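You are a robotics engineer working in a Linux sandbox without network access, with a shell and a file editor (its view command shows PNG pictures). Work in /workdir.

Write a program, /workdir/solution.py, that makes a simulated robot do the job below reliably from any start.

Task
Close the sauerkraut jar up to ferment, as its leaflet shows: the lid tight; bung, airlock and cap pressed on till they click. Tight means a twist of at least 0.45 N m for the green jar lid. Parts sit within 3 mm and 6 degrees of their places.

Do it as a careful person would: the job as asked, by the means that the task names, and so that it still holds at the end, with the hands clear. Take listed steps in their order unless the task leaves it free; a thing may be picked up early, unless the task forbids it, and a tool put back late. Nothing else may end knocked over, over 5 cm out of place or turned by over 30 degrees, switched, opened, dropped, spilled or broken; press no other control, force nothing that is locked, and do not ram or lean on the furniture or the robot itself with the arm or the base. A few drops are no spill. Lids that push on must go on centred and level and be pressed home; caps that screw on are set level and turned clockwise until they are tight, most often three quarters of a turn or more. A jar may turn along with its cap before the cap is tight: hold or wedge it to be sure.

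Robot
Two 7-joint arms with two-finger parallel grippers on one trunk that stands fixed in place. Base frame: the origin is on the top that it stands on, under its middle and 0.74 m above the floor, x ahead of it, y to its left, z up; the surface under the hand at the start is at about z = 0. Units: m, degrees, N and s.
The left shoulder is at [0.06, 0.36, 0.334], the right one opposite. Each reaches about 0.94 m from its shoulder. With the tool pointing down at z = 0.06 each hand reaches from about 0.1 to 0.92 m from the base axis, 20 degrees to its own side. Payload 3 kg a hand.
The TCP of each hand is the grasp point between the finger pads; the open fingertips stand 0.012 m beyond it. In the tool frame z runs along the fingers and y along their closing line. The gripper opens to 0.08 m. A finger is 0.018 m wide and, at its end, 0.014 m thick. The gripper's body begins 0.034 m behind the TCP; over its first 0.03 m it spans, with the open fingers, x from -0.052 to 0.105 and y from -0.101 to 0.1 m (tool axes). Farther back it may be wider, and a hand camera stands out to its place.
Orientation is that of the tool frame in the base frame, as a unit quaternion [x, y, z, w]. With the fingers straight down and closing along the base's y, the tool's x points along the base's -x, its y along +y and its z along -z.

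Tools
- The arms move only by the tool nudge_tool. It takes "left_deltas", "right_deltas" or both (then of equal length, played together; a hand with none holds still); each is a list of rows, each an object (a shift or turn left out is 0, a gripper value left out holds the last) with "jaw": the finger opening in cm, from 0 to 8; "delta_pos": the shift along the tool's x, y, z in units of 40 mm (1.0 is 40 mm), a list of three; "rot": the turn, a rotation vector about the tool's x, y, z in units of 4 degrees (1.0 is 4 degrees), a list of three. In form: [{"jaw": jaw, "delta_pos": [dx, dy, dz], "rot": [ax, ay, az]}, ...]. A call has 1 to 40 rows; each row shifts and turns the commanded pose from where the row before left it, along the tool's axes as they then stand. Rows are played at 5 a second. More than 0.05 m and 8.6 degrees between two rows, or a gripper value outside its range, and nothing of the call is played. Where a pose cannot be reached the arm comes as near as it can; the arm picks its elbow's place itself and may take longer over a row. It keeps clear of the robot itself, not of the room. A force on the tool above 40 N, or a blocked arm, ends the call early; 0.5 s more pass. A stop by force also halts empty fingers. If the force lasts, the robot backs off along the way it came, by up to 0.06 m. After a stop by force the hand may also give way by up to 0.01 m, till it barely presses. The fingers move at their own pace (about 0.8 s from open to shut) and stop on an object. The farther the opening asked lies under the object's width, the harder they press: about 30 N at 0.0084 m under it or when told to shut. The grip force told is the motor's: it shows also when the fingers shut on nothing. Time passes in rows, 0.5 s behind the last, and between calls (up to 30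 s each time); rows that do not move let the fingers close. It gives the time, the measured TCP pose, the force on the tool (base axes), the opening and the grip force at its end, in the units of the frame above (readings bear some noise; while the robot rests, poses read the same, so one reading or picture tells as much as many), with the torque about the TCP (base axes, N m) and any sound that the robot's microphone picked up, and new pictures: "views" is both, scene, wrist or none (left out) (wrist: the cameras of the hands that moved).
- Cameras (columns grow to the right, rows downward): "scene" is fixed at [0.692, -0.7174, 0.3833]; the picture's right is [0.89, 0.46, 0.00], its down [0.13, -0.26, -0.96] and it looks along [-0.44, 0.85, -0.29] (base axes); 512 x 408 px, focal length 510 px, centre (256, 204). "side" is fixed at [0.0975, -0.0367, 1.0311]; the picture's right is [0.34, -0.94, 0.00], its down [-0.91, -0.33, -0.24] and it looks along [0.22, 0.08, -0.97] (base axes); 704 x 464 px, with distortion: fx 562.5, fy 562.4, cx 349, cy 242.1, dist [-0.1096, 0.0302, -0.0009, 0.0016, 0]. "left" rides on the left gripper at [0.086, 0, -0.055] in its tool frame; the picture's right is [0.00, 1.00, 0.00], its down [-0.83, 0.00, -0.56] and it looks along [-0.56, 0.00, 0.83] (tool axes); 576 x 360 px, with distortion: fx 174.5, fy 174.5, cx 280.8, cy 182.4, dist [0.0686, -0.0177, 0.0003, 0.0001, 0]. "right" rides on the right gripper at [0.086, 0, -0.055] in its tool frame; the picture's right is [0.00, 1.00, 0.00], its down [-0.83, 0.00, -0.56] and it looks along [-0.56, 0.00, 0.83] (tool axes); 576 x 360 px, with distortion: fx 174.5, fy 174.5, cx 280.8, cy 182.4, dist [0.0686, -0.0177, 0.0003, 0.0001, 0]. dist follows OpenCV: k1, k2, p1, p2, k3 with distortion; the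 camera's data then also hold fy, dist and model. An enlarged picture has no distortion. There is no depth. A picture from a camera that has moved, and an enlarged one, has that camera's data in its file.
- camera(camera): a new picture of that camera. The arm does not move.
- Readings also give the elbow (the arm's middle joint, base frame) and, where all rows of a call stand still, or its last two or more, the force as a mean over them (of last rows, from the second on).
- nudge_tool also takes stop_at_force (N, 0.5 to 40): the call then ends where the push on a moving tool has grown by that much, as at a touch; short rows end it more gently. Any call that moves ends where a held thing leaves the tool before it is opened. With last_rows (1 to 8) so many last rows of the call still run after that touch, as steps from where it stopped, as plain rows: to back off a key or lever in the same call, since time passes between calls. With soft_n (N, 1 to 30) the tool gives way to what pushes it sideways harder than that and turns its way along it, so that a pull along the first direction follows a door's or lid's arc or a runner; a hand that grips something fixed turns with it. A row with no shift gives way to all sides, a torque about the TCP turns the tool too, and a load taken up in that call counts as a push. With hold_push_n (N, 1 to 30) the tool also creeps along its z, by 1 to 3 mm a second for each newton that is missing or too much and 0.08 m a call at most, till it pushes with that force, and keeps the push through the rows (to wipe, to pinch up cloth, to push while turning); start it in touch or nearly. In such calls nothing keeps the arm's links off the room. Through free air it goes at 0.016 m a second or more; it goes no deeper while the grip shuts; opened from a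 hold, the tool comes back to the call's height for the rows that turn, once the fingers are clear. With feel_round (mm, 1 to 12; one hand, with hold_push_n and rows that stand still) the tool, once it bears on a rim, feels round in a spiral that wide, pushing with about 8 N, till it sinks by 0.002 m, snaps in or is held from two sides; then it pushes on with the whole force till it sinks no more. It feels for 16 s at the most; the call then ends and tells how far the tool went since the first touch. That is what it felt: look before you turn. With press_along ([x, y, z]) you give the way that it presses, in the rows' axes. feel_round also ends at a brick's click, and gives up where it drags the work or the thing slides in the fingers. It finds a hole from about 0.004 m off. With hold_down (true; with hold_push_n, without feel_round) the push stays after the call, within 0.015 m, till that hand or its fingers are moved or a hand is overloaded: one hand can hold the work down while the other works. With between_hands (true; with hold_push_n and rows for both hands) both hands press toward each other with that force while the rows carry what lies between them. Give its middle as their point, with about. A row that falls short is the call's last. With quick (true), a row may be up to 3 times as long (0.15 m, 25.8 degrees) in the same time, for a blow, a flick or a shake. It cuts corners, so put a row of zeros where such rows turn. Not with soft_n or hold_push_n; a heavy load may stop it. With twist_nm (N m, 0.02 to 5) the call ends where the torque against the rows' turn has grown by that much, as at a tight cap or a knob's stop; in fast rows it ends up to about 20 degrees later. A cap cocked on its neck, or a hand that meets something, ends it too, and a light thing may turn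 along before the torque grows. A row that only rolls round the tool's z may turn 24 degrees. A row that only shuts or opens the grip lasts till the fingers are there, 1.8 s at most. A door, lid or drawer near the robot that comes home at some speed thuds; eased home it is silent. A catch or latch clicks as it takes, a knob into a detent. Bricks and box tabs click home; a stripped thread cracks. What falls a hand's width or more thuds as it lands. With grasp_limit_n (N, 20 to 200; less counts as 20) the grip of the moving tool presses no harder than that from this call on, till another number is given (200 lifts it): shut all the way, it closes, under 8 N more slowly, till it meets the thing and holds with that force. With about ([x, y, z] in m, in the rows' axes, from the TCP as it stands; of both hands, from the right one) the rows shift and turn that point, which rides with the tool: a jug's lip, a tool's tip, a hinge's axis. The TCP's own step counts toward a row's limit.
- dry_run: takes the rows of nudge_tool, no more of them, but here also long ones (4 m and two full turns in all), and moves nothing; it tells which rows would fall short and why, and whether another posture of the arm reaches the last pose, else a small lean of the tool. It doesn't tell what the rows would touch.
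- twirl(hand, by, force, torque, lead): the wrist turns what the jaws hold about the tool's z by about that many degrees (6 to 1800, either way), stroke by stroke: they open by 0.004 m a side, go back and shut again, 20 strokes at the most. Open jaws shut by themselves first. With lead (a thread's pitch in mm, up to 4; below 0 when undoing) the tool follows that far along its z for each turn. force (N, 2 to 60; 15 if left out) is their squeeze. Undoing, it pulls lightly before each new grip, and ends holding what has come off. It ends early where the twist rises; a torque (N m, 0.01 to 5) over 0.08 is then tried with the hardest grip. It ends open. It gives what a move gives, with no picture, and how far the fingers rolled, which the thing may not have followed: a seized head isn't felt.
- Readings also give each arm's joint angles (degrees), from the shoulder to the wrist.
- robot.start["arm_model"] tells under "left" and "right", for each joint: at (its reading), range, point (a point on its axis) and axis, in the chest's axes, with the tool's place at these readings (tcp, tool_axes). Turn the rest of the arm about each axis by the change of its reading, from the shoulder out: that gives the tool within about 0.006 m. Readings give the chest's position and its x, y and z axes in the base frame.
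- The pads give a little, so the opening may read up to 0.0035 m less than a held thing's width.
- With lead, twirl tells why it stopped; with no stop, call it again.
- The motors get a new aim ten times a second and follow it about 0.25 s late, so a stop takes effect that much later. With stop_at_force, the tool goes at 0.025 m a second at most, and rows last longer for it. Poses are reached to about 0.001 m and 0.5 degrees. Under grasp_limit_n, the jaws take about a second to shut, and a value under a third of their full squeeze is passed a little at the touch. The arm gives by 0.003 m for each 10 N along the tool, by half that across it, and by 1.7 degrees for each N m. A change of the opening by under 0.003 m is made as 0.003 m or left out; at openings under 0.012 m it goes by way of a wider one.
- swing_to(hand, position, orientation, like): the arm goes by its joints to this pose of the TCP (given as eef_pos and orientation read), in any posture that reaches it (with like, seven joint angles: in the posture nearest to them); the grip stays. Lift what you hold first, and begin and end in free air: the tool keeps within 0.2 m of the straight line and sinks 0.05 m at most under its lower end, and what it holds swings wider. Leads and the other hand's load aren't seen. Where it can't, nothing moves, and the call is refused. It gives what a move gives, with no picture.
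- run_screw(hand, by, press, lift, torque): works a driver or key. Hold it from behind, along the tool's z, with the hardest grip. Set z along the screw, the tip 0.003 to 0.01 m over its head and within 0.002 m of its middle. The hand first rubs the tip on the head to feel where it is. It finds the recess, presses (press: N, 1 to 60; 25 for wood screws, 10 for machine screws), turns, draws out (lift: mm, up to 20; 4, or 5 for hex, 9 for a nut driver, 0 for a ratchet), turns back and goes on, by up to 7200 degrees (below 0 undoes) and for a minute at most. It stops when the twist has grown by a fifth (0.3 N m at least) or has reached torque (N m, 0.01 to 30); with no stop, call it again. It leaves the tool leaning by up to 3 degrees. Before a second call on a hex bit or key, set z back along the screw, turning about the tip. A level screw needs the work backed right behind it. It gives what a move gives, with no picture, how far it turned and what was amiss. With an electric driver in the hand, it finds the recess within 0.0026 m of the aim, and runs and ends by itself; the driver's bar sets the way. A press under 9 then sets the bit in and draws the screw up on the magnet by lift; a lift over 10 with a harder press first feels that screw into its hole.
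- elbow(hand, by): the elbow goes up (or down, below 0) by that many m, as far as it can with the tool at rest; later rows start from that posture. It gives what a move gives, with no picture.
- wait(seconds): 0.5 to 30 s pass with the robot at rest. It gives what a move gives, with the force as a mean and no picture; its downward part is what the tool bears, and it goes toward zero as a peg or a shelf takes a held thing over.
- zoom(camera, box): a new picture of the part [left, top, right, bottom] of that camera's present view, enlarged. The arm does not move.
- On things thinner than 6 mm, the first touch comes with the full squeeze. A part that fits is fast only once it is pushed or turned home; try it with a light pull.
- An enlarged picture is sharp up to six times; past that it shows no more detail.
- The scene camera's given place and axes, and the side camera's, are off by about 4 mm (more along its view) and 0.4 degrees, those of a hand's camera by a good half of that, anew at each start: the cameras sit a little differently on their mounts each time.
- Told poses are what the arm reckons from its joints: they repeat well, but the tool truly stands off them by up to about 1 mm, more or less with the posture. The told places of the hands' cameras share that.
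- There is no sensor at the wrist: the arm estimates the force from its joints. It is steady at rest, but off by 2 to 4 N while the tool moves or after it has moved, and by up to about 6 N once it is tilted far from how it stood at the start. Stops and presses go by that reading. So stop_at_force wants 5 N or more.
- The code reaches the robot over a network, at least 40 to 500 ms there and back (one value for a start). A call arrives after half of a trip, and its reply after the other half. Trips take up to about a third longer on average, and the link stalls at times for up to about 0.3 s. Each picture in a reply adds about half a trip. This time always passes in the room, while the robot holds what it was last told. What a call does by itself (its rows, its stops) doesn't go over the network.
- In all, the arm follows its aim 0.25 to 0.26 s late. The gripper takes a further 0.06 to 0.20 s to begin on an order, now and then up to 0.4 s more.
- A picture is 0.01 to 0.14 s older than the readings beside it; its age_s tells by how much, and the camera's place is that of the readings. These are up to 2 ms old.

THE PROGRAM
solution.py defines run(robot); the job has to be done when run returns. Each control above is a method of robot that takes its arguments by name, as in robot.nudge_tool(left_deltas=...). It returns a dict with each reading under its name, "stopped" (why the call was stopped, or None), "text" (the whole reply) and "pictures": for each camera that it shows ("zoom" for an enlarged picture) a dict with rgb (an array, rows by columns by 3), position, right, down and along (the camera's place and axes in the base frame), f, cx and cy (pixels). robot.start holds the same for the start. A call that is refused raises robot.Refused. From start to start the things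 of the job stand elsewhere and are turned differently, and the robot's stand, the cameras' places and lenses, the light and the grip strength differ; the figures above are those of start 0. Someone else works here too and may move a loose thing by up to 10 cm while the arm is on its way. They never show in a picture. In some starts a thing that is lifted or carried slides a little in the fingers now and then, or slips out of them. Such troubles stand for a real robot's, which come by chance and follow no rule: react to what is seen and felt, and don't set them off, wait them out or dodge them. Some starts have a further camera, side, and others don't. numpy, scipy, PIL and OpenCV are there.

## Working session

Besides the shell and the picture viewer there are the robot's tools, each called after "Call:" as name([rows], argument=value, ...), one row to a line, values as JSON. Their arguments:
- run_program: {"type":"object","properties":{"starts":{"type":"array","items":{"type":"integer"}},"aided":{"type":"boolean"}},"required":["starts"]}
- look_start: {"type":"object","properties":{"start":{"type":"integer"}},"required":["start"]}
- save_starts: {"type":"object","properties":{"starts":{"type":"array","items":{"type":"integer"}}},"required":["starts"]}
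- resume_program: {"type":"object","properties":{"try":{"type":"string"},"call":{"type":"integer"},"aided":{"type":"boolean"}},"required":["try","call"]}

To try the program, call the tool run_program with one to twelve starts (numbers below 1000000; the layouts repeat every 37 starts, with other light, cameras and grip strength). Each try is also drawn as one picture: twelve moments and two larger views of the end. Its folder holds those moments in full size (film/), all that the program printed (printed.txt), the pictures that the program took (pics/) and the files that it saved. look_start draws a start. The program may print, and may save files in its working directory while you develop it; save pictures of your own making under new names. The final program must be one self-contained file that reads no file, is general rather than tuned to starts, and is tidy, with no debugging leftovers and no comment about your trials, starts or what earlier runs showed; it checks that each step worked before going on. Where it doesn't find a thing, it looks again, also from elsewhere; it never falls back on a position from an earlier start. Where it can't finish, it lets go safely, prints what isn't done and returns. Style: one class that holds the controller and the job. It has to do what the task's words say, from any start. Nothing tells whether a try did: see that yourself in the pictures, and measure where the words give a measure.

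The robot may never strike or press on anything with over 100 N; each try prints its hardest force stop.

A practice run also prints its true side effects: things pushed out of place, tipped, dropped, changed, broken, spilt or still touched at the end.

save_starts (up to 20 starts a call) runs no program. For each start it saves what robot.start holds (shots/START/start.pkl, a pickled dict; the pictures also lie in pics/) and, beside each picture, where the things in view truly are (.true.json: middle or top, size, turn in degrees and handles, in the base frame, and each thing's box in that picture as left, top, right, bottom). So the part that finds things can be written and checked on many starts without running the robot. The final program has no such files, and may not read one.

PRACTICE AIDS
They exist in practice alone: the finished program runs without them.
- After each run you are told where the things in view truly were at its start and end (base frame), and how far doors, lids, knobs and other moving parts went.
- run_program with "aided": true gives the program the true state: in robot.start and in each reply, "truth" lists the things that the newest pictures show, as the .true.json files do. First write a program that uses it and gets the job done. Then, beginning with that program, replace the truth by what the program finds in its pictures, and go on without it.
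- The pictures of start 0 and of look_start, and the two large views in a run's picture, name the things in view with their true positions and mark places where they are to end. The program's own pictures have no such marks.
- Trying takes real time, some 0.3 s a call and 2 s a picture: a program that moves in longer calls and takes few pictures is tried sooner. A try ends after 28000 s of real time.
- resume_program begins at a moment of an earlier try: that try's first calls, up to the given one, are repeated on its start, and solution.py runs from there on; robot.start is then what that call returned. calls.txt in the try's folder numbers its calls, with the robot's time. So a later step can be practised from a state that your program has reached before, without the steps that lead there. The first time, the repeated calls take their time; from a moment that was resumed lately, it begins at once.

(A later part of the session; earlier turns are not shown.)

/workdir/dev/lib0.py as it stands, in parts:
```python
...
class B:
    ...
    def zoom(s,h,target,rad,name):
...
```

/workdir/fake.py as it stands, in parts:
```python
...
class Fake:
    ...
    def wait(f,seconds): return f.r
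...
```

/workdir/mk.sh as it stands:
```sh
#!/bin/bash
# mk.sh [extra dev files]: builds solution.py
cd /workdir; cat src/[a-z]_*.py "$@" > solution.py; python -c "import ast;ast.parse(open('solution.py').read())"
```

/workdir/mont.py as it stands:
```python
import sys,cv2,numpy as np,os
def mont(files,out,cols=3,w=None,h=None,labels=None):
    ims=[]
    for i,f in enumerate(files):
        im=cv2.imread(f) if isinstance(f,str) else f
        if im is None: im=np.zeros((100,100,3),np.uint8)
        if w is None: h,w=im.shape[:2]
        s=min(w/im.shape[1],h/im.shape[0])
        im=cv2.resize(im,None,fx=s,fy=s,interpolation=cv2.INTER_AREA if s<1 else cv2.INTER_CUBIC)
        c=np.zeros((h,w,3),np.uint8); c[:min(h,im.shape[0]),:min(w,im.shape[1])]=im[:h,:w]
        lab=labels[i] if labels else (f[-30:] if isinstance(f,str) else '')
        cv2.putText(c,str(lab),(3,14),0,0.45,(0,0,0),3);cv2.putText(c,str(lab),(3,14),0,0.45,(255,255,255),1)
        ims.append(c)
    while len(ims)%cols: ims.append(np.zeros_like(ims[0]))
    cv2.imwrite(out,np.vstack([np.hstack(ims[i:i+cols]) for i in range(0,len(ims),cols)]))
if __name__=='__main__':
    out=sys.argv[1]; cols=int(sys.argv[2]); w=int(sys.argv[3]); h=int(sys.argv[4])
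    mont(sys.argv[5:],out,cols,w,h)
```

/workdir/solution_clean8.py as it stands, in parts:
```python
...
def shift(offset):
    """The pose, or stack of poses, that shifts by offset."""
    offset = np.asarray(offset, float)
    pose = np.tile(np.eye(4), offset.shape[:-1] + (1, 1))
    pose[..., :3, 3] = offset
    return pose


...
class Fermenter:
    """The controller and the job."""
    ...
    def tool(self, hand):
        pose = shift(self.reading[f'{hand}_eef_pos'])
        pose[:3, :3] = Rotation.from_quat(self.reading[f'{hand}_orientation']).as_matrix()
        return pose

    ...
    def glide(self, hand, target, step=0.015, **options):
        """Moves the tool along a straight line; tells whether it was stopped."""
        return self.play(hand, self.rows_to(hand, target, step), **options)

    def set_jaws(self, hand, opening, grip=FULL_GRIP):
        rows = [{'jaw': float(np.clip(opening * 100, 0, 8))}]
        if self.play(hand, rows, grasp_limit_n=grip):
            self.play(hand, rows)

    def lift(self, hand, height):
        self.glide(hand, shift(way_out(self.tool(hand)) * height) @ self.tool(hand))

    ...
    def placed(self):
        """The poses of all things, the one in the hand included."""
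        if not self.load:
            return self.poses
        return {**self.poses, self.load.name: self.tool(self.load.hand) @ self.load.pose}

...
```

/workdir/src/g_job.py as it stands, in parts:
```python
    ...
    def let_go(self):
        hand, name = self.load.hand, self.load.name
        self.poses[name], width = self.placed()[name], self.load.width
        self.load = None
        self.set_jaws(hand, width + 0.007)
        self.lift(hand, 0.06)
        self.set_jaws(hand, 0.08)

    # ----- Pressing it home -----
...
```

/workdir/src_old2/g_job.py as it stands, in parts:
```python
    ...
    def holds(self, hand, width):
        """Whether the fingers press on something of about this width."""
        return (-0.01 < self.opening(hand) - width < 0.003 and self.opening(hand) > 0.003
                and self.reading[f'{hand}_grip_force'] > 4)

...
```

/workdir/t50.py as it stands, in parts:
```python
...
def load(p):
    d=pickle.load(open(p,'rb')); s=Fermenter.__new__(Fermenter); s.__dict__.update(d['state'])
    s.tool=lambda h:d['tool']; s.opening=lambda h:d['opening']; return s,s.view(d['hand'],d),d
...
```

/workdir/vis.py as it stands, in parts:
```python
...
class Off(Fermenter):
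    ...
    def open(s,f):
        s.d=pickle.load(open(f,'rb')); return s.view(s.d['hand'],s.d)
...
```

```bash
cd /workdir && grep -n -A3 "'jar': \|'guard': turned" src/c_shapes.py | head -20; cat > solution.py <<'EOF'
import numpy as np
from PIL import Image
def run(robot):
    hand = 'left'
    n = [0]
    def go(rows, **k):
        return robot.nudge_tool(**{hand+'_deltas': rows}, **k)
    def show(tag, r):
        z = robot.zoom(camera=hand, box=[160, 130, 400, 330])
        Image.fromarray(z['pictures']['zoom']['rgb']).save(f'x_{n[0]}.png'); n[0] += 1
        t = {t['name']: t for t in z.get('truth') or []}
        g = t.get('cabbage guard'); j = t.get('sauerkraut jar')
        print('>>', tag, r[hand+'_eef_pos'], r[hand+'_opening'], r[hand+'_ft_force'], (r['stopped'] or '')[:30], g and (g['centre'], g['tilt']), j and (j['centre'], j['tilt']))
    go([{'jaw': 1.9}])
    show('up', go([{'delta_pos': [0,0,-0.125]}]*2))
    for o in (3.5, 4.0, 4.5, 5.0, 5.5, 6.0):
        show(f'open{o}', go([{'jaw': o}]))
    show('open30', go([{'jaw': 3.0}]))
    show('up', go([{'delta_pos': [0,0,-0.25]}]*3))
EOF
```

```text
73:    'jar': turned((0.05, -0.18, -0.03), [
74-        (0, 0), (54, 0), (54, 89.4), (46, 98.6), (46, 118), (42, 118), (42, 98.6), (49.6, 89.4),
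75-        (49.6, 79.5), (0, 79.5)], [(0, 56), (49.6, 56), (49.6, 79.5), (0, 79.5)]),
76-    'lid': turned((-0.3, -0.52, 0.08), [
--
81:    'guard': turned((0.52, -0.21, 0.33), [
82-        (0, 0), (39, 0), (39, 4), (6, 4), (6, 31), (3.5, 35), (0, 35)]),
83-    'weight': turned((0, -0.37, 0.5), [(6.9, 0), (34, 0), (34, 11), (13, 11), (13, 28), (6.9, 28)]),
84-    'cap': turned((-0.43, 0.7, 0.23), [(19, 0), (21, 0), (21, 13), (0, 13), (0, 9.7), (19, 9.7)]),
```

Call:
resume_program(try="166_start242", call=58, aided=true)

```text
start 242: the program ran to its end; ended at 99 s after 19 calls; force stops 0; side effects: none; picture: runs/170_start242/film.png
truly, at the start (base frame, m): sauerkraut jar middle [0.352, 0.057, 0.059], turned -119.0 degrees; cabbage guard middle [0.296, 0.432, 0.024], turned -88.0 degrees; stoneware weight middle [0.319, 0.229, 0.024], turned -118.0 degrees; jar seal middle [0.475, 0.365, 0.015], turned 92.0 degrees; airlock bell middle [0.257, -0.098, 0.01], turned -90.0 degrees; green jar lid middle [0.43, 0.236, 0.028], turned -87.0 degrees; rubber bung middle [0.432, -0.187, 0.022], turned 149.0 degrees; airlock body middle [0.364, -0.234, 0.024], turned -164.0 degrees; airlock cap middle [0.44, -0.065, 0.012], turned 98.0 degrees; fermenting jar leaflet middle [0.641, 0.028, 0.133], turned -90.0 degrees; jar parts board middle [0.367, 0.293, 0.005], turned -87.0 degrees; airlock board middle [0.355, -0.14, 0.017], turned -90.0 degrees
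truly, at the end (base frame, m): sauerkraut jar middle [0.35, 0.058, 0.059], turned -117.0 degrees; cabbage guard middle [0.357, 0.059, 0.098], turned -19.0 degrees; stoneware weight middle [0.319, 0.229, 0.024], turned -118.0 degrees; jar seal middle [0.475, 0.365, 0.015], turned 92.0 degrees; airlock bell middle [0.257, -0.098, 0.01], turned -90.0 degrees; green jar lid middle [0.43, 0.236, 0.028], turned -87.0 degrees; rubber bung middle [0.432, -0.187, 0.022], turned 149.0 degrees; airlock body middle [0.364, -0.234, 0.024], turned -164.0 degrees; airlock cap middle [0.44, -0.065, 0.012], turned 98.0 degrees; airlock board middle [0.355, -0.14, 0.017], turned -90.0 degrees; jar parts board middle [0.367, 0.293, 0.005], turned -87.0 degrees; fermenting jar leaflet middle [0.641, 0.028, 0.133], turned -90.0 degrees
>> up [0.348, 0.0584, 0.1155] 0.0193 [0.7, 2.6, -1.3]  ([0.353, 0.058, 0.108], 1) ([0.352, 0.057, 0.059], 0)
>> open3.5 [0.348, 0.0583, 0.1152] 0.0354 [0.2, 2.5, -1.6]  ([0.36, 0.059, 0.108], 1) ([0.352, 0.057, 0.059], 0)
>> open4.0 [0.3478, 0.0583, 0.1147] 0.0402 [-0.5, 2.6, -1.8]  ([0.362, 0.06, 0.108], 3) ([0.352, 0.057, 0.059], 0)
>> open4.5 [0.348, 0.0584, 0.1156] 0.0451 [-0.5, 3.1, -2.0]  ([0.363, 0.06, 0.109], 7) ([0.352, 0.057, 0.059], 0)
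>> open5.0 [0.3485, 0.0583, 0.1157] 0.0499 [2.3, 2.4, -1.3]  ([0.365, 0.06, 0.11], 11) ([0.351, 0.057, 0.059], 0)
>> open5.5 [0.3489, 0.0586, 0.1158] 0.0531 [3.3, 2.8, -1.0]  ([0.366, 0.061, 0.11], 16) ([0.35, 0.058, 0.059], 0)
>> open6.0 [0.3485, 0.0585, 0.1159] 0.0539 [3.9, 3.0, -0.6]  ([0.366, 0.061, 0.111], 17) ([0.35, 0.057, 0.06], 1)
>> open30 [0.3479, 0.0582, 0.1153] 0.0301 [0.8, 1.8, -0.9]  ([0.357, 0.059, 0.098], 0) ([0.35, 0.058, 0.059], 0)
>> up [0.3476, 0.0582, 0.1452] 0.0301 [0.2, 1.8, -0.8]  ([0.357, 0.059, 0.098], 0) ([0.35, 0.058, 0.059], 0)
```

```bash
cd /workdir && python - <<'EOF'
p='src/g_job.py'; s=open(p).read()
old='''        self.poses[name], width = self.placed()[name], self.load.width
        self.load = None
        self.set_jaws(hand, width + 0.007)
        self.lift(hand, 0.06)
        self.set_jaws(hand, 0.08)
'''
new='''        self.poses[name], width, tool = self.placed()[name], self.load.width, self.tool(hand)
        self.load = None
        self.set_jaws(hand, width + 0.007)
        self.lift(hand, 0.06)
        if name == 'guard' and name in self.stack:
            self.strip_off(hand, shift(Z * 0.01) @ tool, width)
        self.set_jaws(hand, 0.08)

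    def strip_off(self, hand, tool, width):
        """Feels whether the guard has come up with a pad, and strips it off on the jar's wall."""
        for _ in range(3):
            self.set_jaws(hand, 0, LIGHT_GRIP)
            if not self.holds(hand, width):
                return
            self.glide(hand, tool, 0.002, stop_at_force=6)
            for opening in (0.035, 0.045, 0.05, 0.055, 0.06, 0.03):
                self.set_jaws(hand, opening)
            self.lift(hand, 0.05)
'''
assert s.count(old)==1
open(p,'w').write(s.replace(old,new))
EOF
./mk.sh && cp solution.py solution_clean9.py && cat > dev/_t.py <<'EOF'


def run(robot):
    robot.start.setdefault('pictures', {})
    f = Fermenter(robot)
    f.load = SimpleNamespace(hand='left', name='guard', pose=np.eye(4), width=0.012)
    f.stack = ['jar', 'guard']
    call = f.call
    def logged(control, **a):
        r = call(control, **a)
        print('>>', r['left_eef_pos'], r['left_opening'], r['left_grip_force'], r['left_ft_force'], (r['stopped'] or '')[:60])
        return r
    f.call = logged
    f.let_go()
    robot.wait(seconds=1)
    robot.zoom(camera='left', box=[160, 60, 400, 330])
EOF
./mk.sh dev/_t.py
```

```text
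(no output)
```

Call:
resume_program(try="166_start242", call=58)

```text
start 242: the program ran to its end; ended at 108 s after 15 calls; force stops 0; side effects: none; picture: runs/171_start242/film.png
truly, at the start (base frame, m): sauerkraut jar middle [0.352, 0.057, 0.059], turned -119.0 degrees; cabbage guard middle [0.296, 0.432, 0.024], turned -88.0 degrees; stoneware weight middle [0.319, 0.229, 0.024], turned -118.0 degrees; jar seal middle [0.475, 0.365, 0.015], turned 92.0 degrees; airlock bell middle [0.257, -0.098, 0.01], turned -90.0 degrees; green jar lid middle [0.43, 0.236, 0.028], turned -87.0 degrees; rubber bung middle [0.432, -0.187, 0.022], turned 149.0 degrees; airlock body middle [0.364, -0.234, 0.024], turned -164.0 degrees; airlock cap middle [0.44, -0.065, 0.012], turned 98.0 degrees; fermenting jar leaflet middle [0.641, 0.028, 0.133], turned -90.0 degrees; jar parts board middle [0.367, 0.293, 0.005], turned -87.0 degrees; airlock board middle [0.355, -0.14, 0.017], turned -90.0 degrees
truly, at the end (base frame, m): sauerkraut jar middle [0.35, 0.057, 0.059], turned -118.0 degrees; cabbage guard middle [0.357, 0.058, 0.098], turned -19.0 degrees; stoneware weight middle [0.319, 0.229, 0.024], turned -118.0 degrees; jar seal middle [0.475, 0.365, 0.015], turned 92.0 degrees; airlock bell middle [0.257, -0.098, 0.01], turned -90.0 degrees; green jar lid middle [0.43, 0.236, 0.028], turned -87.0 degrees; rubber bung middle [0.432, -0.187, 0.022], turned 149.0 degrees; airlock body middle [0.364, -0.234, 0.024], turned -164.0 degrees; airlock cap middle [0.44, -0.065, 0.012], turned 98.0 degrees; airlock board middle [0.355, -0.14, 0.017], turned -90.0 degrees; jar parts board middle [0.367, 0.293, 0.005], turned -87.0 degrees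; fermenting jar leaflet middle [0.641, 0.028, 0.133], turned -90.0 degrees
>> [0.3485, 0.0579, 0.1064] 0.0193 0.1 [0.6, 2.3, 1.9] 
>> [0.3471, 0.0586, 0.166] 0.0193 0.1 [-0.6, 0.7, -1.3] 
>> [0.3473, 0.0586, 0.1657] 0.0115 17.1 [-0.6, 0.7, -1.1] 
>> [0.3479, 0.0581, 0.1163] 0.0115 17.5 [0.8, 1.8, -0.4] 
>> [0.3479, 0.0581, 0.1162] 0.0345 0.0 [0.4, 1.8, -0.8] 
>> [0.3478, 0.0581, 0.116] 0.0445 0.1 [0.7, 2.2, -0.9] 
>> [0.3483, 0.058, 0.116] 0.0492 0.0 [3.5, 1.3, -0.5] 
>> [0.3489, 0.058, 0.1155] 0.0532 0.1 [3.9, 2.2, -0.7] 
>> [0.349, 0.058, 0.1156] 0.0539 0.1 [2.3, 1.7, -2.7] 
>> [0.3475, 0.0578, 0.1159] 0.0298 0.1 [0.9, 1.0, -0.4] 
>> [0.3475, 0.0583, 0.1663] 0.0298 0.1 [0.7, 1.1, -0.3] 
>> [0.3475, 0.0582, 0.166] 0.0 29.9 [0.6, 1.0, -0.3] 
>> [0.3475, 0.0582, 0.166] 0.0796 0.1 [0.6, 1.1, -0.3]
```

```bash
cd /workdir && ./mk.sh && cmp solution.py solution_clean9.py && rm -rf src_clean9 && cp -r src src_clean9 && awk 'length>100' solution.py | wc -l; python -m pyflakes solution.py 2>/dev/null; diff solution_clean8.py solution.py
```

```text
0
1405c1405
<         self.poses[name], width = self.placed()[name], self.load.width
---
>         self.poses[name], width, tool = self.placed()[name], self.load.width, self.tool(hand)
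1408a1409,1410
>         if name == 'guard' and name in self.stack:
>             self.strip_off(hand, shift(Z * 0.01) @ tool, width)
1409a1412,1422
> 
>     def strip_off(self, hand, tool, width):
>         """Feels whether the guard has come up with a pad, and strips it off on the jar's wall."""
>         for _ in range(3):
>             self.set_jaws(hand, 0, LIGHT_GRIP)
>             if not self.holds(hand, width):
>                 return
>             self.glide(hand, tool, 0.002, stop_at_force=6)
>             for opening in (0.035, 0.045, 0.05, 0.055, 0.06, 0.03):
>                 self.set_jaws(hand, opening)
>             self.lift(hand, 0.05)
```

Call:
run_program(starts=[242,246,247,248,249,250,251,252,290,291,292,293])

```text
start 242: the program ran to its end; ended at 684 s after 503 calls; force stops 0; side effects: none; picture: runs/172_start242/film.png
truly, at the start (base frame, m): sauerkraut jar middle [0.352, 0.057, 0.059], turned -119.0 degrees; cabbage guard middle [0.296, 0.432, 0.024], turned -88.0 degrees; stoneware weight middle [0.319, 0.229, 0.024], turned -118.0 degrees; jar seal middle [0.475, 0.365, 0.015], turned 92.0 degrees; airlock bell middle [0.257, -0.098, 0.01], turned -90.0 degrees; green jar lid middle [0.43, 0.236, 0.028], turned -87.0 degrees; rubber bung middle [0.432, -0.187, 0.022], turned 149.0 degrees; airlock body middle [0.364, -0.234, 0.024], turned -164.0 degrees; airlock cap middle [0.44, -0.065, 0.012], turned 98.0 degrees; fermenting jar leaflet middle [0.641, 0.028, 0.133], turned -90.0 degrees; jar parts board middle [0.367, 0.293, 0.005], turned -87.0 degrees; airlock board middle [0.355, -0.14, 0.017], turned -90.0 degrees
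truly, at the end (base frame, m): sauerkraut jar middle [0.352, 0.057, 0.059], turned -120.0 degrees; cabbage guard middle [0.351, 0.057, 0.097], turned -32.0 degrees; stoneware weight middle [0.351, 0.058, 0.098], turned 59.0 degrees; jar seal middle [0.351, 0.058, 0.117], turned 26.0 degrees; airlock bell middle [0.352, 0.057, 0.182], turned -105.0 degrees; green jar lid middle [0.352, 0.057, 0.123], turned 43.0 degrees; rubber bung middle [0.352, 0.057, 0.141], turned -138.0 degrees; airlock body middle [0.352, 0.057, 0.172], turned 9.0 degrees; airlock cap middle [0.352, 0.057, 0.207], turned 160.0 degrees

start 246: the program ran to its end; ended at 793 s after 514 calls; force stops 0; side effects: none; picture: runs/172_start246/film.png
truly, at the start (base frame, m): sauerkraut jar middle [0.33, 0.116, 0.059], turned -6.0 degrees; cabbage guard middle [0.258, 0.435, 0.027], turned 9.0 degrees; stoneware weight middle [0.229, 0.28, 0.021], turned -77.0 degrees; jar seal middle [0.443, 0.454, 0.015], turned 6.0 degrees; airlock bell middle [0.426, -0.078, 0.027], turned -107.0 degrees; green jar lid middle [0.382, 0.283, 0.028], turned -109.0 degrees; rubber bung middle [0.384, -0.184, 0.013], turned -158.0 degrees; airlock body middle [0.367, 0.003, 0.025], turned 85.0 degrees; airlock cap middle [0.297, -0.165, 0.016], turned 99.0 degrees; jar parts board middle [0.362, 0.35, 0.005], turned -85.0 degrees; fermenting jar leaflet middle [0.638, 0.007, 0.133], turned -90.0 degrees; airlock board middle [0.355, -0.09, 0.017], turned -90.0 degrees
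truly, at the end (base frame, m): sauerkraut jar middle [0.331, 0.116, 0.059], turned -9.0 degrees; cabbage guard middle [0.33, 0.116, 0.097], turned -43.0 degrees; stoneware weight middle [0.331, 0.116, 0.098], turned -38.0 degrees; jar seal middle [0.331, 0.115, 0.117], turned -51.0 degrees; airlock bell middle [0.332, 0.117, 0.182], turned -78.0 degrees; green jar lid middle [0.331, 0.116, 0.123], turned 54.0 degrees; rubber bung middle [0.331, 0.116, 0.141], turned -94.0 degrees; airlock body middle [0.331, 0.116, 0.172], turned 166.0 degrees; airlock cap middle [0.331, 0.116, 0.207], turned -105.0 degrees

start 247: the program ran to its end; ended at 581 s after 467 calls; force stops 0; side effects: none; picture: runs/172_start247/film.png
truly, at the start (base frame, m): sauerkraut jar middle [0.371, 0.105, 0.059], turned -80.0 degrees; cabbage guard middle [0.272, 0.432, 0.027], turned -94.0 degrees; stoneware weight middle [0.251, 0.308, 0.024], turned 135.0 degrees; jar seal middle [0.428, 0.412, 0.015], turned -114.0 degrees; airlock bell middle [0.344, 0.004, 0.027], turned 74.0 degrees; green jar lid middle [0.397, 0.262, 0.028], turned -163.0 degrees; rubber bung middle [0.445, -0.05, 0.013], turned -25.0 degrees; airlock body middle [0.466, -0.164, 0.018], turned -14.0 degrees; airlock cap middle [0.314, -0.093, 0.016], turned -61.0 degrees; fermenting jar leaflet middle [0.624, 0.086, 0.133], turned -91.0 degrees; jar parts board middle [0.355, 0.327, 0.005], turned -97.0 degrees; airlock board middle [0.338, -0.072, 0.017], turned -97.0 degrees
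truly, at the end (base frame, m): sauerkraut jar middle [0.371, 0.105, 0.059], turned -81.0 degrees; cabbage guard middle [0.37, 0.105, 0.097], turned -107.0 degrees; stoneware weight middle [0.371, 0.105, 0.098], turned 95.0 degrees; jar seal middle [0.372, 0.104, 0.117], turned 170.0 degrees; airlock bell middle [0.372, 0.104, 0.182], turned 82.0 degrees; green jar lid middle [0.371, 0.105, 0.123], turned -22.0 degrees; rubber bung middle [0.371, 0.105, 0.141], turned -12.0 degrees; airlock body middle [0.371, 0.105, 0.172], turned 137.0 degrees; airlock cap middle [0.371, 0.105, 0.207], turned -8.0 degrees

start 248: the program ran to its end; ended at 702 s after 520 calls; force stops 1, the hardest at 57 N; side effects: none; picture: runs/172_start248/film.png
truly, at the start (base frame, m): sauerkraut jar middle [0.406, -0.017, 0.059], turned -177.0 degrees; cabbage guard middle [0.261, 0.362, 0.027], turned -168.0 degrees; stoneware weight middle [0.284, 0.217, 0.024], turned -18.0 degrees; jar seal middle [0.442, 0.337, 0.015], turned -24.0 degrees; airlock bell middle [0.416, -0.138, 0.027], turned 177.0 degrees; green jar lid middle [0.434, 0.194, 0.028], turned -93.0 degrees; rubber bung middle [0.346, -0.169, 0.022], turned 153.0 degrees; airlock body middle [0.434, -0.267, 0.027], turned 80.0 degrees; airlock cap middle [0.339, -0.26, 0.016], turned -110.0 degrees; fermenting jar leaflet middle [0.639, -0.036, 0.133], turned -90.0 degrees; jar parts board middle [0.377, 0.258, 0.005], turned -93.0 degrees
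truly, at the end (base frame, m): sauerkraut jar middle [0.406, -0.017, 0.059], turned -177.0 degrees; cabbage guard middle [0.406, -0.018, 0.097], turned 180.0 degrees; stoneware weight middle [0.407, -0.017, 0.098], turned 178.0 degrees; jar seal middle [0.407, -0.016, 0.117], turned -71.0 degrees; airlock bell middle [0.406, -0.018, 0.182], turned 176.0 degrees; green jar lid middle [0.406, -0.017, 0.123], turned 55.0 degrees; rubber bung middle [0.406, -0.017, 0.141], turned -162.0 degrees; airlock body middle [0.406, -0.017, 0.172], turned 144.0 degrees; airlock cap middle [0.407, -0.017, 0.207], turned 14.0 degrees

start 249: the program ran to its end; ended at 652 s after 502 calls; force stops 0; side effects: none; picture: runs/172_start249/film.png
truly, at the start (base frame, m): sauerkraut jar middle [0.302, 0.001, 0.059], turned 166.0 degrees; cabbage guard middle [0.411, 0.411, 0.018], turned 116.0 degrees; stoneware weight middle [0.295, 0.221, 0.024], turned -23.0 degrees; jar seal middle [0.43, 0.29, 0.015], turned -90.0 degrees; airlock bell middle [0.262, -0.267, 0.018], turned -177.0 degrees; green jar lid middle [0.43, 0.165, 0.028], turned -90.0 degrees; rubber bung middle [0.375, -0.151, 0.022], turned 45.0 degrees; airlock body middle [0.456, -0.127, 0.021], turned -23.0 degrees; airlock cap middle [0.282, -0.193, 0.016], turned 21.0 degrees; fermenting jar leaflet middle [0.628, -0.005, 0.133], turned -92.0 degrees; jar parts board middle [0.37, 0.225, 0.005], turned -90.0 degrees
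truly, at the end (base frame, m): sauerkraut jar middle [0.303, 0.001, 0.059], turned 165.0 degrees; cabbage guard middle [0.303, 0.001, 0.097], turned 41.0 degrees; stoneware weight middle [0.303, 0.001, 0.098], turned 143.0 degrees; jar seal middle [0.304, 0.001, 0.117], turned -101.0 degrees; airlock bell middle [0.303, 0.001, 0.182], turned 129.0 degrees; green jar lid middle [0.303, 0.001, 0.123], turned 44.0 degrees; rubber bung middle [0.303, 0.001, 0.141], turned 73.0 degrees; airlock body middle [0.303, 0.001, 0.172], turned -42.0 degrees; airlock cap middle [0.303, 0.001, 0.207], turned 176.0 degrees

start 250: the program ran to its end; ended at 716 s after 535 calls; force stops 0; side effects: none; picture: runs/172_start250/film.png
truly, at the start (base frame, m): sauerkraut jar middle [0.274, -0.04, 0.059], turned -107.0 degrees; cabbage guard middle [0.227, 0.305, 0.027], turned 159.0 degrees; stoneware weight middle [0.148, 0.152, 0.024], turned -10.0 degrees; jar seal middle [0.366, 0.311, 0.014], turned -8.0 degrees; airlock bell middle [0.346, -0.238, 0.018], turned 86.0 degrees; green jar lid middle [0.274, 0.158, 0.028], turned 20.0 degrees; rubber bung middle [0.347, -0.329, 0.013], turned 99.0 degrees; airlock body middle [0.316, -0.118, 0.018], turned 79.0 degrees; airlock cap middle [0.162, -0.16, 0.014], turned 157.0 degrees; fermenting jar leaflet middle [0.527, -0.042, 0.133], turned -90.0 degrees; airlock board middle [0.233, -0.235, 0.017], turned -99.0 degrees
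truly, at the end (base frame, m): sauerkraut jar middle [0.274, -0.04, 0.059], turned -107.0 degrees; cabbage guard middle [0.274, -0.041, 0.097], turned 163.0 degrees; stoneware weight middle [0.274, -0.041, 0.098], turned -40.0 degrees; jar seal middle [0.274, -0.039, 0.117], turned -88.0 degrees; airlock bell middle [0.273, -0.04, 0.182], turned -115.0 degrees; green jar lid middle [0.274, -0.04, 0.123], turned 170.0 degrees; rubber bung middle [0.274, -0.04, 0.142], turned 3.0 degrees; airlock body middle [0.274, -0.04, 0.172], turned 112.0 degrees; airlock cap middle [0.275, -0.04, 0.207], turned -155.0 degrees

start 251: the program ran to its end; ended at 728 s after 558 calls; force stops 0; side effects: none; picture: runs/172_start251/film.png
truly, at the start (base frame, m): sauerkraut jar middle [0.349, 0.097, 0.059], turned -14.0 degrees; cabbage guard middle [0.292, 0.472, 0.023], turned 81.0 degrees; stoneware weight middle [0.252, 0.349, 0.024], turned -16.0 degrees; jar seal middle [0.487, 0.458, 0.011], turned -8.0 degrees; airlock bell middle [0.271, 0.015, 0.01], turned 21.0 degrees; green jar lid middle [0.425, 0.314, 0.028], turned 160.0 degrees; rubber bung middle [0.298, -0.079, 0.022], turned 150.0 degrees; airlock body middle [0.416, -0.168, 0.026], turned -51.0 degrees; airlock cap middle [0.275, -0.158, 0.013], turned 52.0 degrees; fermenting jar leaflet middle [0.63, 0.172, 0.133], turned -93.0 degrees; jar parts board middle [0.37, 0.325, 0.005], turned -90.0 degrees; airlock board middle [0.355, -0.09, 0.017], turned -90.0 degrees
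truly, at the end (base frame, m): sauerkraut jar middle [0.349, 0.096, 0.059], turned -16.0 degrees; cabbage guard middle [0.349, 0.095, 0.097], turned 141.0 degrees; stoneware weight middle [0.349, 0.096, 0.098], turned -52.0 degrees; jar seal middle [0.35, 0.096, 0.117], turned -104.0 degrees; airlock bell middle [0.35, 0.097, 0.182], turned 85.0 degrees; green jar lid middle [0.349, 0.096, 0.123], turned -65.0 degrees; rubber bung middle [0.349, 0.096, 0.142], turned -172.0 degrees; airlock body middle [0.349, 0.097, 0.172], turned -59.0 degrees; airlock cap middle [0.349, 0.097, 0.207], turned 2.0 degrees

start 252: the program ran to its end; ended at 771 s after 513 calls; force stops 0; side effects: none; picture: runs/172_start252/film.png
truly, at the start (base frame, m): sauerkraut jar middle [0.333, 0.046, 0.059], turned -77.0 degrees; cabbage guard middle [0.24, 0.314, 0.025], turned -92.0 degrees; stoneware weight middle [0.312, 0.212, 0.024], turned -88.0 degrees; jar seal middle [0.499, 0.4, 0.011], turned -63.0 degrees; airlock bell middle [0.383, -0.03, 0.01], turned 4.0 degrees; green jar lid middle [0.437, 0.217, 0.028], turned -88.0 degrees; rubber bung middle [0.319, -0.14, 0.022], turned 52.0 degrees; airlock body middle [0.385, -0.342, 0.018], turned 86.0 degrees; airlock cap middle [0.283, -0.225, 0.012], turned -40.0 degrees; fermenting jar leaflet middle [0.633, 0.053, 0.133], turned -88.0 degrees; jar parts board middle [0.375, 0.276, 0.005], turned -88.0 degrees; airlock board middle [0.355, -0.14, 0.017], turned -90.0 degrees
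truly, at the end (base frame, m): sauerkraut jar middle [0.333, 0.046, 0.059], turned -78.0 degrees; cabbage guard middle [0.333, 0.046, 0.097], turned -71.0 degrees; stoneware weight middle [0.333, 0.046, 0.098], turned 90.0 degrees; jar seal middle [0.333, 0.045, 0.117], turned -155.0 degrees; airlock bell middle [0.33, 0.046, 0.182], turned 11.0 degrees; green jar lid middle [0.333, 0.046, 0.123], turned 45.0 degrees; rubber bung middle [0.333, 0.046, 0.141], turned 94.0 degrees; airlock body middle [0.333, 0.046, 0.172], turned -31.0 degrees; airlock cap middle [0.333, 0.046, 0.207], turned -80.0 degrees

start 290: the program ran to its end; ended at 694 s after 508 calls; force stops 0; side effects: none; picture: runs/172_start290/film.png
truly, at the start (base frame, m): sauerkraut jar middle [0.286, 0.112, 0.059], turned -82.0 degrees; cabbage guard middle [0.238, 0.432, 0.027], turned -64.0 degrees; stoneware weight middle [0.27, 0.324, 0.024], turned -81.0 degrees; jar seal middle [0.362, 0.462, 0.015], turned -97.0 degrees; airlock bell middle [0.402, -0.211, 0.01], turned -147.0 degrees; green jar lid middle [0.397, 0.302, 0.028], turned 7.0 degrees; rubber bung middle [0.32, -0.1, 0.022], turned -121.0 degrees; airlock body middle [0.309, 0.041, 0.018], turned -114.0 degrees; airlock cap middle [0.361, -0.024, 0.013], turned 134.0 degrees; fermenting jar leaflet middle [0.578, 0.079, 0.133], turned -89.0 degrees; airlock board middle [0.32, -0.109, 0.017], turned -96.0 degrees
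truly, at the end (base frame, m): sauerkraut jar middle [0.287, 0.112, 0.059], turned -83.0 degrees; cabbage guard middle [0.287, 0.111, 0.097], turned -145.0 degrees; stoneware weight middle [0.286, 0.11, 0.098], turned -114.0 degrees; jar seal middle [0.287, 0.112, 0.117], turned 150.0 degrees; airlock bell middle [0.288, 0.112, 0.182], turned 142.0 degrees; green jar lid middle [0.287, 0.112, 0.123], turned 135.0 degrees; rubber bung middle [0.287, 0.112, 0.141], turned -87.0 degrees; airlock body middle [0.287, 0.112, 0.172], turned 64.0 degrees; airlock cap middle [0.286, 0.112, 0.207], turned 154.0 degrees

start 291: the program ran to its end; ended at 819 s after 486 calls; force stops 0; side effects: none; picture: runs/172_start291/film.png
truly, at the start (base frame, m): sauerkraut jar middle [0.322, 0.072, 0.059], turned -179.0 degrees; cabbage guard middle [0.255, 0.323, 0.027], turned -121.0 degrees; stoneware weight middle [0.27, 0.221, 0.024], turned -90.0 degrees; jar seal middle [0.409, 0.388, 0.015], turned 151.0 degrees; airlock bell middle [0.317, -0.078, 0.027], turned 8.0 degrees; green jar lid middle [0.395, 0.222, 0.028], turned -90.0 degrees; rubber bung middle [0.429, -0.144, 0.013], turned 23.0 degrees; airlock body middle [0.287, -0.203, 0.027], turned 15.0 degrees; airlock cap middle [0.224, -0.207, 0.016], turned -77.0 degrees; fermenting jar leaflet middle [0.583, 0.005, 0.133], turned -89.0 degrees; airlock board middle [0.294, -0.15, 0.017], turned -98.0 degrees; jar parts board middle [0.335, 0.283, 0.005], turned -90.0 degrees
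truly, at the end (base frame, m): sauerkraut jar middle [0.322, 0.071, 0.059], turned 180.0 degrees; cabbage guard middle [0.322, 0.071, 0.097], turned -118.0 degrees; stoneware weight middle [0.322, 0.071, 0.098], turned 102.0 degrees; jar seal middle [0.322, 0.071, 0.117], turned 130.0 degrees; airlock bell middle [0.322, 0.072, 0.182], turned 8.0 degrees; green jar lid middle [0.322, 0.071, 0.123], turned 86.0 degrees; rubber bung middle [0.322, 0.071, 0.141], turned 45.0 degrees; airlock body middle [0.322, 0.071, 0.172], turned -99.0 degrees; airlock cap middle [0.322, 0.071, 0.207], turned -136.0 degrees

start 292: the program ran to its end; ended at 772 s after 507 calls; force stops 0; side effects: none; picture: runs/172_start292/film.png
truly, at the start (base frame, m): sauerkraut jar middle [0.261, 0.05, 0.059], turned 64.0 degrees; cabbage guard middle [0.231, 0.396, 0.027], turned -13.0 degrees; stoneware weight middle [0.216, 0.295, 0.024], turned -93.0 degrees; jar seal middle [0.412, 0.413, 0.015], turned 156.0 degrees; airlock bell middle [0.215, -0.138, 0.018], turned -110.0 degrees; green jar lid middle [0.394, 0.253, 0.028], turned -90.0 degrees; rubber bung middle [0.316, -0.143, 0.022], turned 173.0 degrees; airlock body middle [0.397, -0.215, 0.026], turned -31.0 degrees; airlock cap middle [0.376, -0.066, 0.012], turned -69.0 degrees; fermenting jar leaflet middle [0.584, 0.102, 0.133], turned -90.0 degrees; airlock board middle [0.314, -0.163, 0.017], turned -84.0 degrees; jar parts board middle [0.334, 0.313, 0.005], turned -90.0 degrees
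truly, at the end (base frame, m): sauerkraut jar middle [0.261, 0.049, 0.059], turned 63.0 degrees; cabbage guard middle [0.261, 0.049, 0.097], turned -66.0 degrees; stoneware weight middle [0.262, 0.048, 0.098], turned -92.0 degrees; jar seal middle [0.26, 0.049, 0.117], turned 78.0 degrees; airlock bell middle [0.26, 0.049, 0.182], turned 36.0 degrees; green jar lid middle [0.261, 0.049, 0.123], turned 48.0 degrees; rubber bung middle [0.261, 0.049, 0.141], turned -163.0 degrees; airlock body middle [0.261, 0.049, 0.172], turned -6.0 degrees; airlock cap middle [0.261, 0.049, 0.207], turned -56.0 degrees

start 293: the program ran to its end; ended at 735 s after 484 calls; force stops 0; side effects: none; picture: runs/172_start293/film.png
truly, at the start (base frame, m): sauerkraut jar middle [0.34, 0.157, 0.059], turned 24.0 degrees; cabbage guard middle [0.191, 0.465, 0.025], turned 104.0 degrees; stoneware weight middle [0.223, 0.332, 0.024], turned -126.0 degrees; jar seal middle [0.404, 0.527, 0.011], turned -178.0 degrees; airlock bell middle [0.288, -0.05, 0.027], turned -16.0 degrees; green jar lid middle [0.363, 0.343, 0.028], turned -10.0 degrees; rubber bung middle [0.334, 0.026, 0.022], turned 49.0 degrees; airlock body middle [0.358, -0.052, 0.026], turned 18.0 degrees; airlock cap middle [0.317, -0.13, 0.013], turned -6.0 degrees; fermenting jar leaflet middle [0.576, 0.107, 0.133], turned -90.0 degrees; jar parts board middle [0.318, 0.377, 0.005], turned -94.0 degrees
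truly, at the end (base frame, m): sauerkraut jar middle [0.34, 0.157, 0.059], turned 23.0 degrees; cabbage guard middle [0.339, 0.158, 0.097], turned 29.0 degrees; stoneware weight middle [0.339, 0.158, 0.098], turned -169.0 degrees; jar seal middle [0.339, 0.157, 0.117], turned 158.0 degrees; airlock bell middle [0.339, 0.158, 0.182], turned 10.0 degrees; green jar lid middle [0.34, 0.157, 0.123], turned 140.0 degrees; rubber bung middle [0.34, 0.157, 0.142], turned 35.0 degrees; airlock body middle [0.34, 0.157, 0.172], turned 162.0 degrees; airlock cap middle [0.34, 0.157, 0.207], turned -9.0 degrees
```

```bash
cd /workdir && cmp solution.py solution_clean9.py && cmp solution.py runs/172_start293/solution.py && echo "solution.py is the version that was run"; for d in runs/172_start*; do echo "$d printed: [$(cat $d/printed.txt)]"; done; python mont.py m.png 4 420 340 $(for d in runs/172_start*; do ls $d/film/*.png | tail -1; done); grep -v -E "s (nudge_tool|zoom|wait|swing_to)$" runs/172_start248/calls.txt | head; grep -n -i -E "open\(|pickle|truth|start [0-9]|trial|debug" solution.py; grep -n "print(" solution.py
```

```text
solution.py is the version that was run
runs/172_start242 printed: []
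runs/172_start246 printed: []
runs/172_start247 printed: []
runs/172_start248 printed: []
runs/172_start249 printed: []
runs/172_start250 printed: []
runs/172_start251 printed: []
runs/172_start252 printed: []
runs/172_start290 printed: []
runs/172_start291 printed: []
runs/172_start292 printed: []
runs/172_start293 printed: []
1666:    def reopen(self):
1685:            self.reopen()
1700:                print('What lies under the lid could not be checked.')
1747:            print(f'Not done: {", ".join(to_do)}; {mishap}.')
1750:            print('The hands could not be taken away.')
```

View /workdir/m.png

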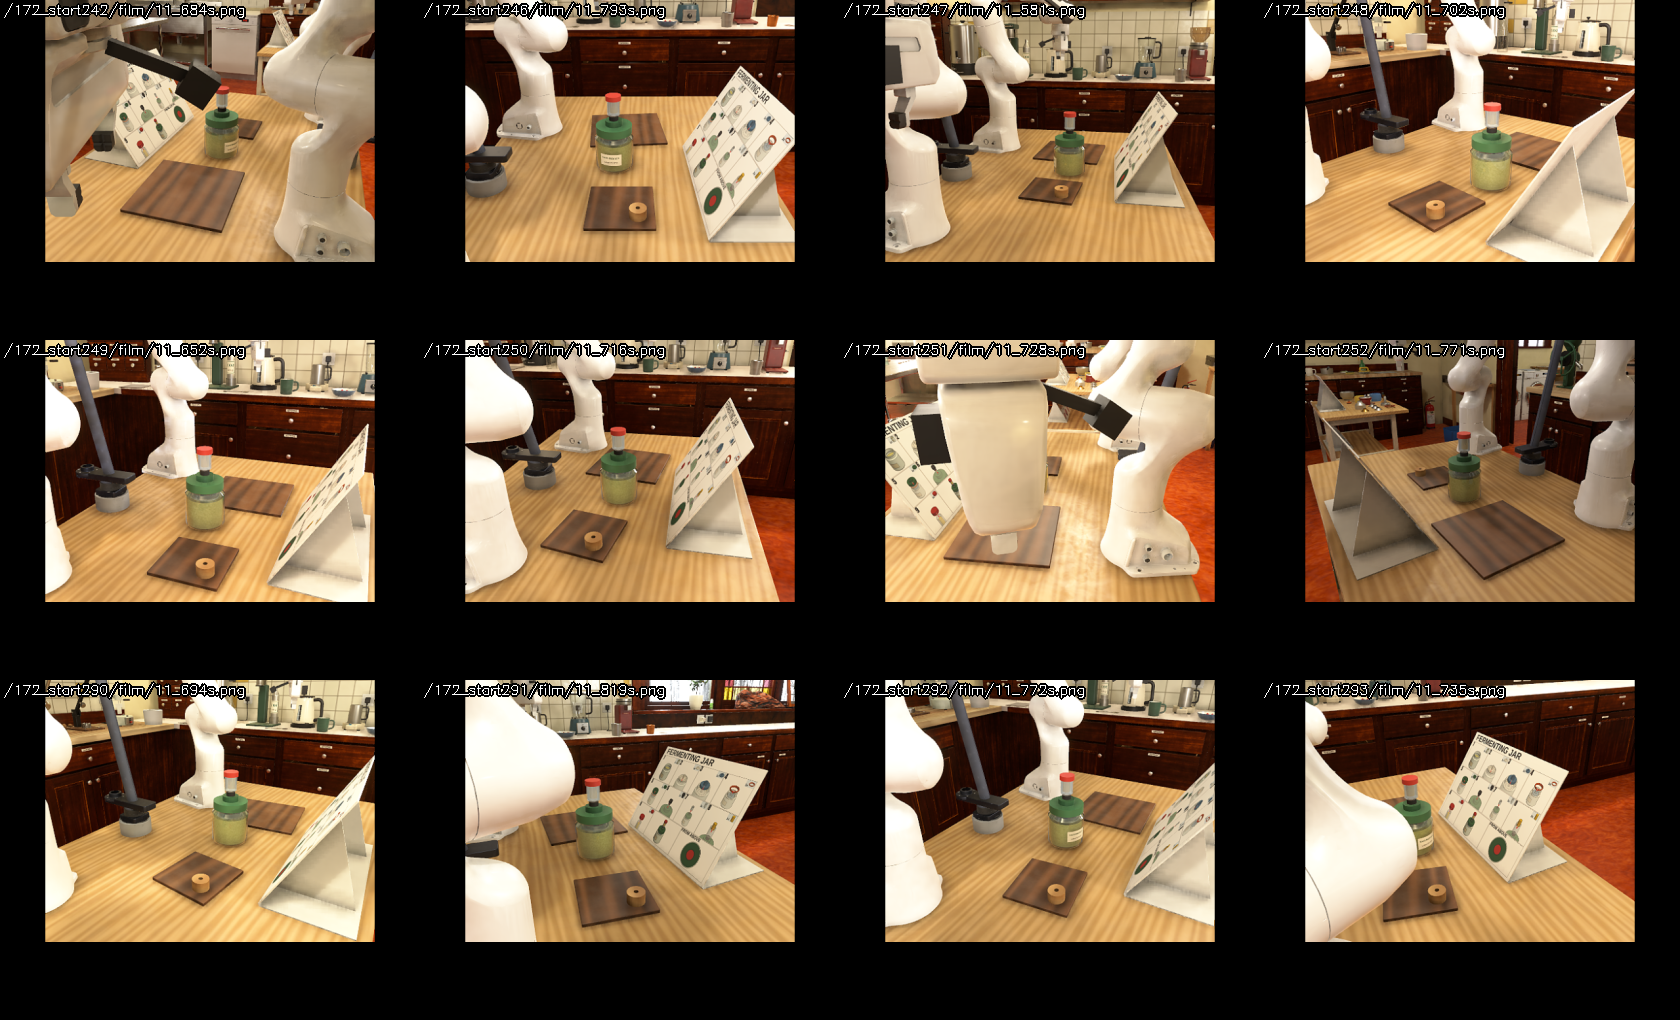

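View /workdir/runs/172_start248/film.png

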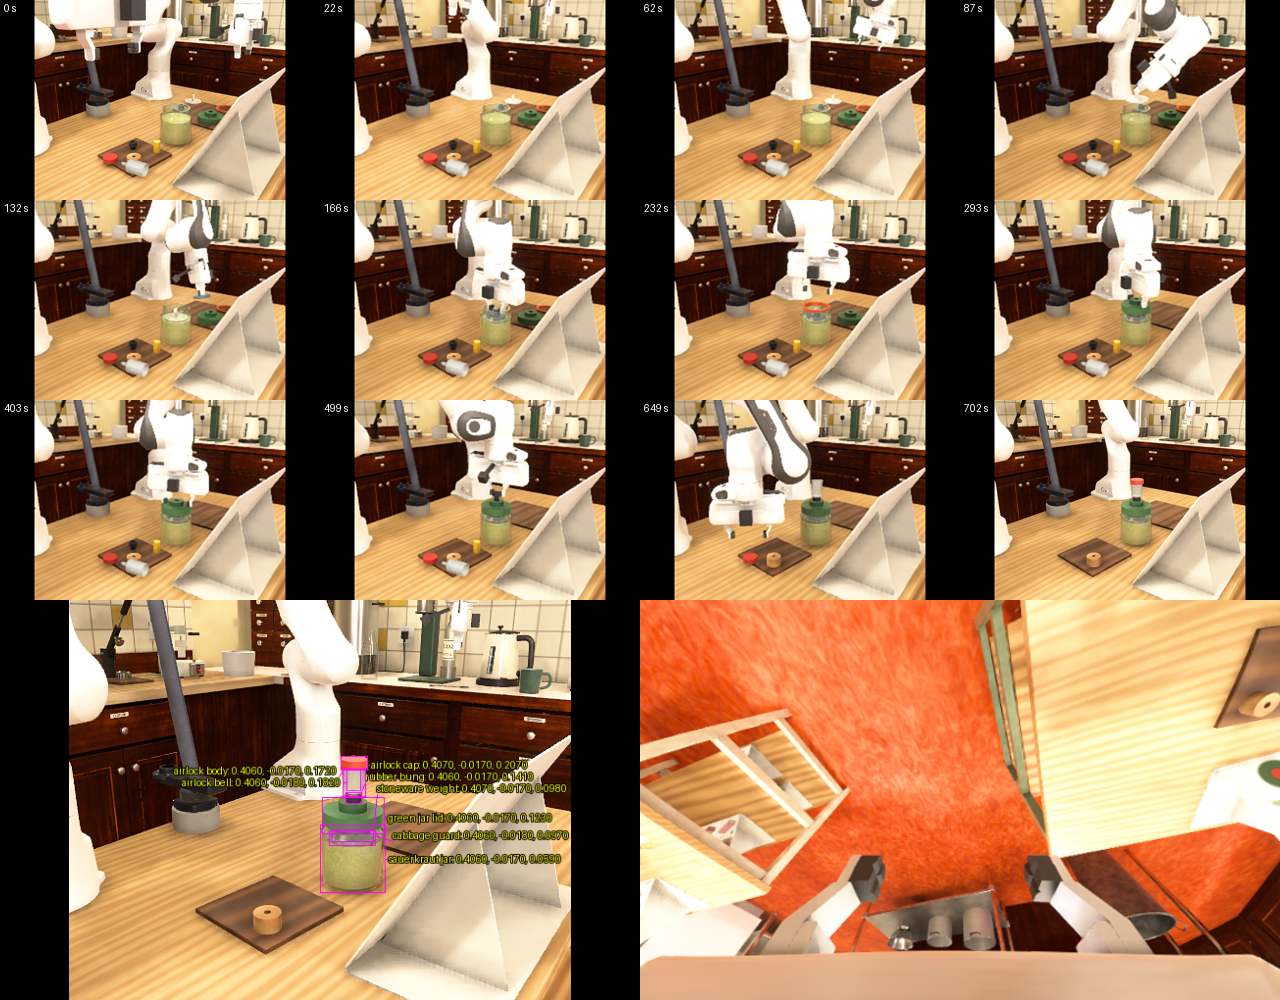

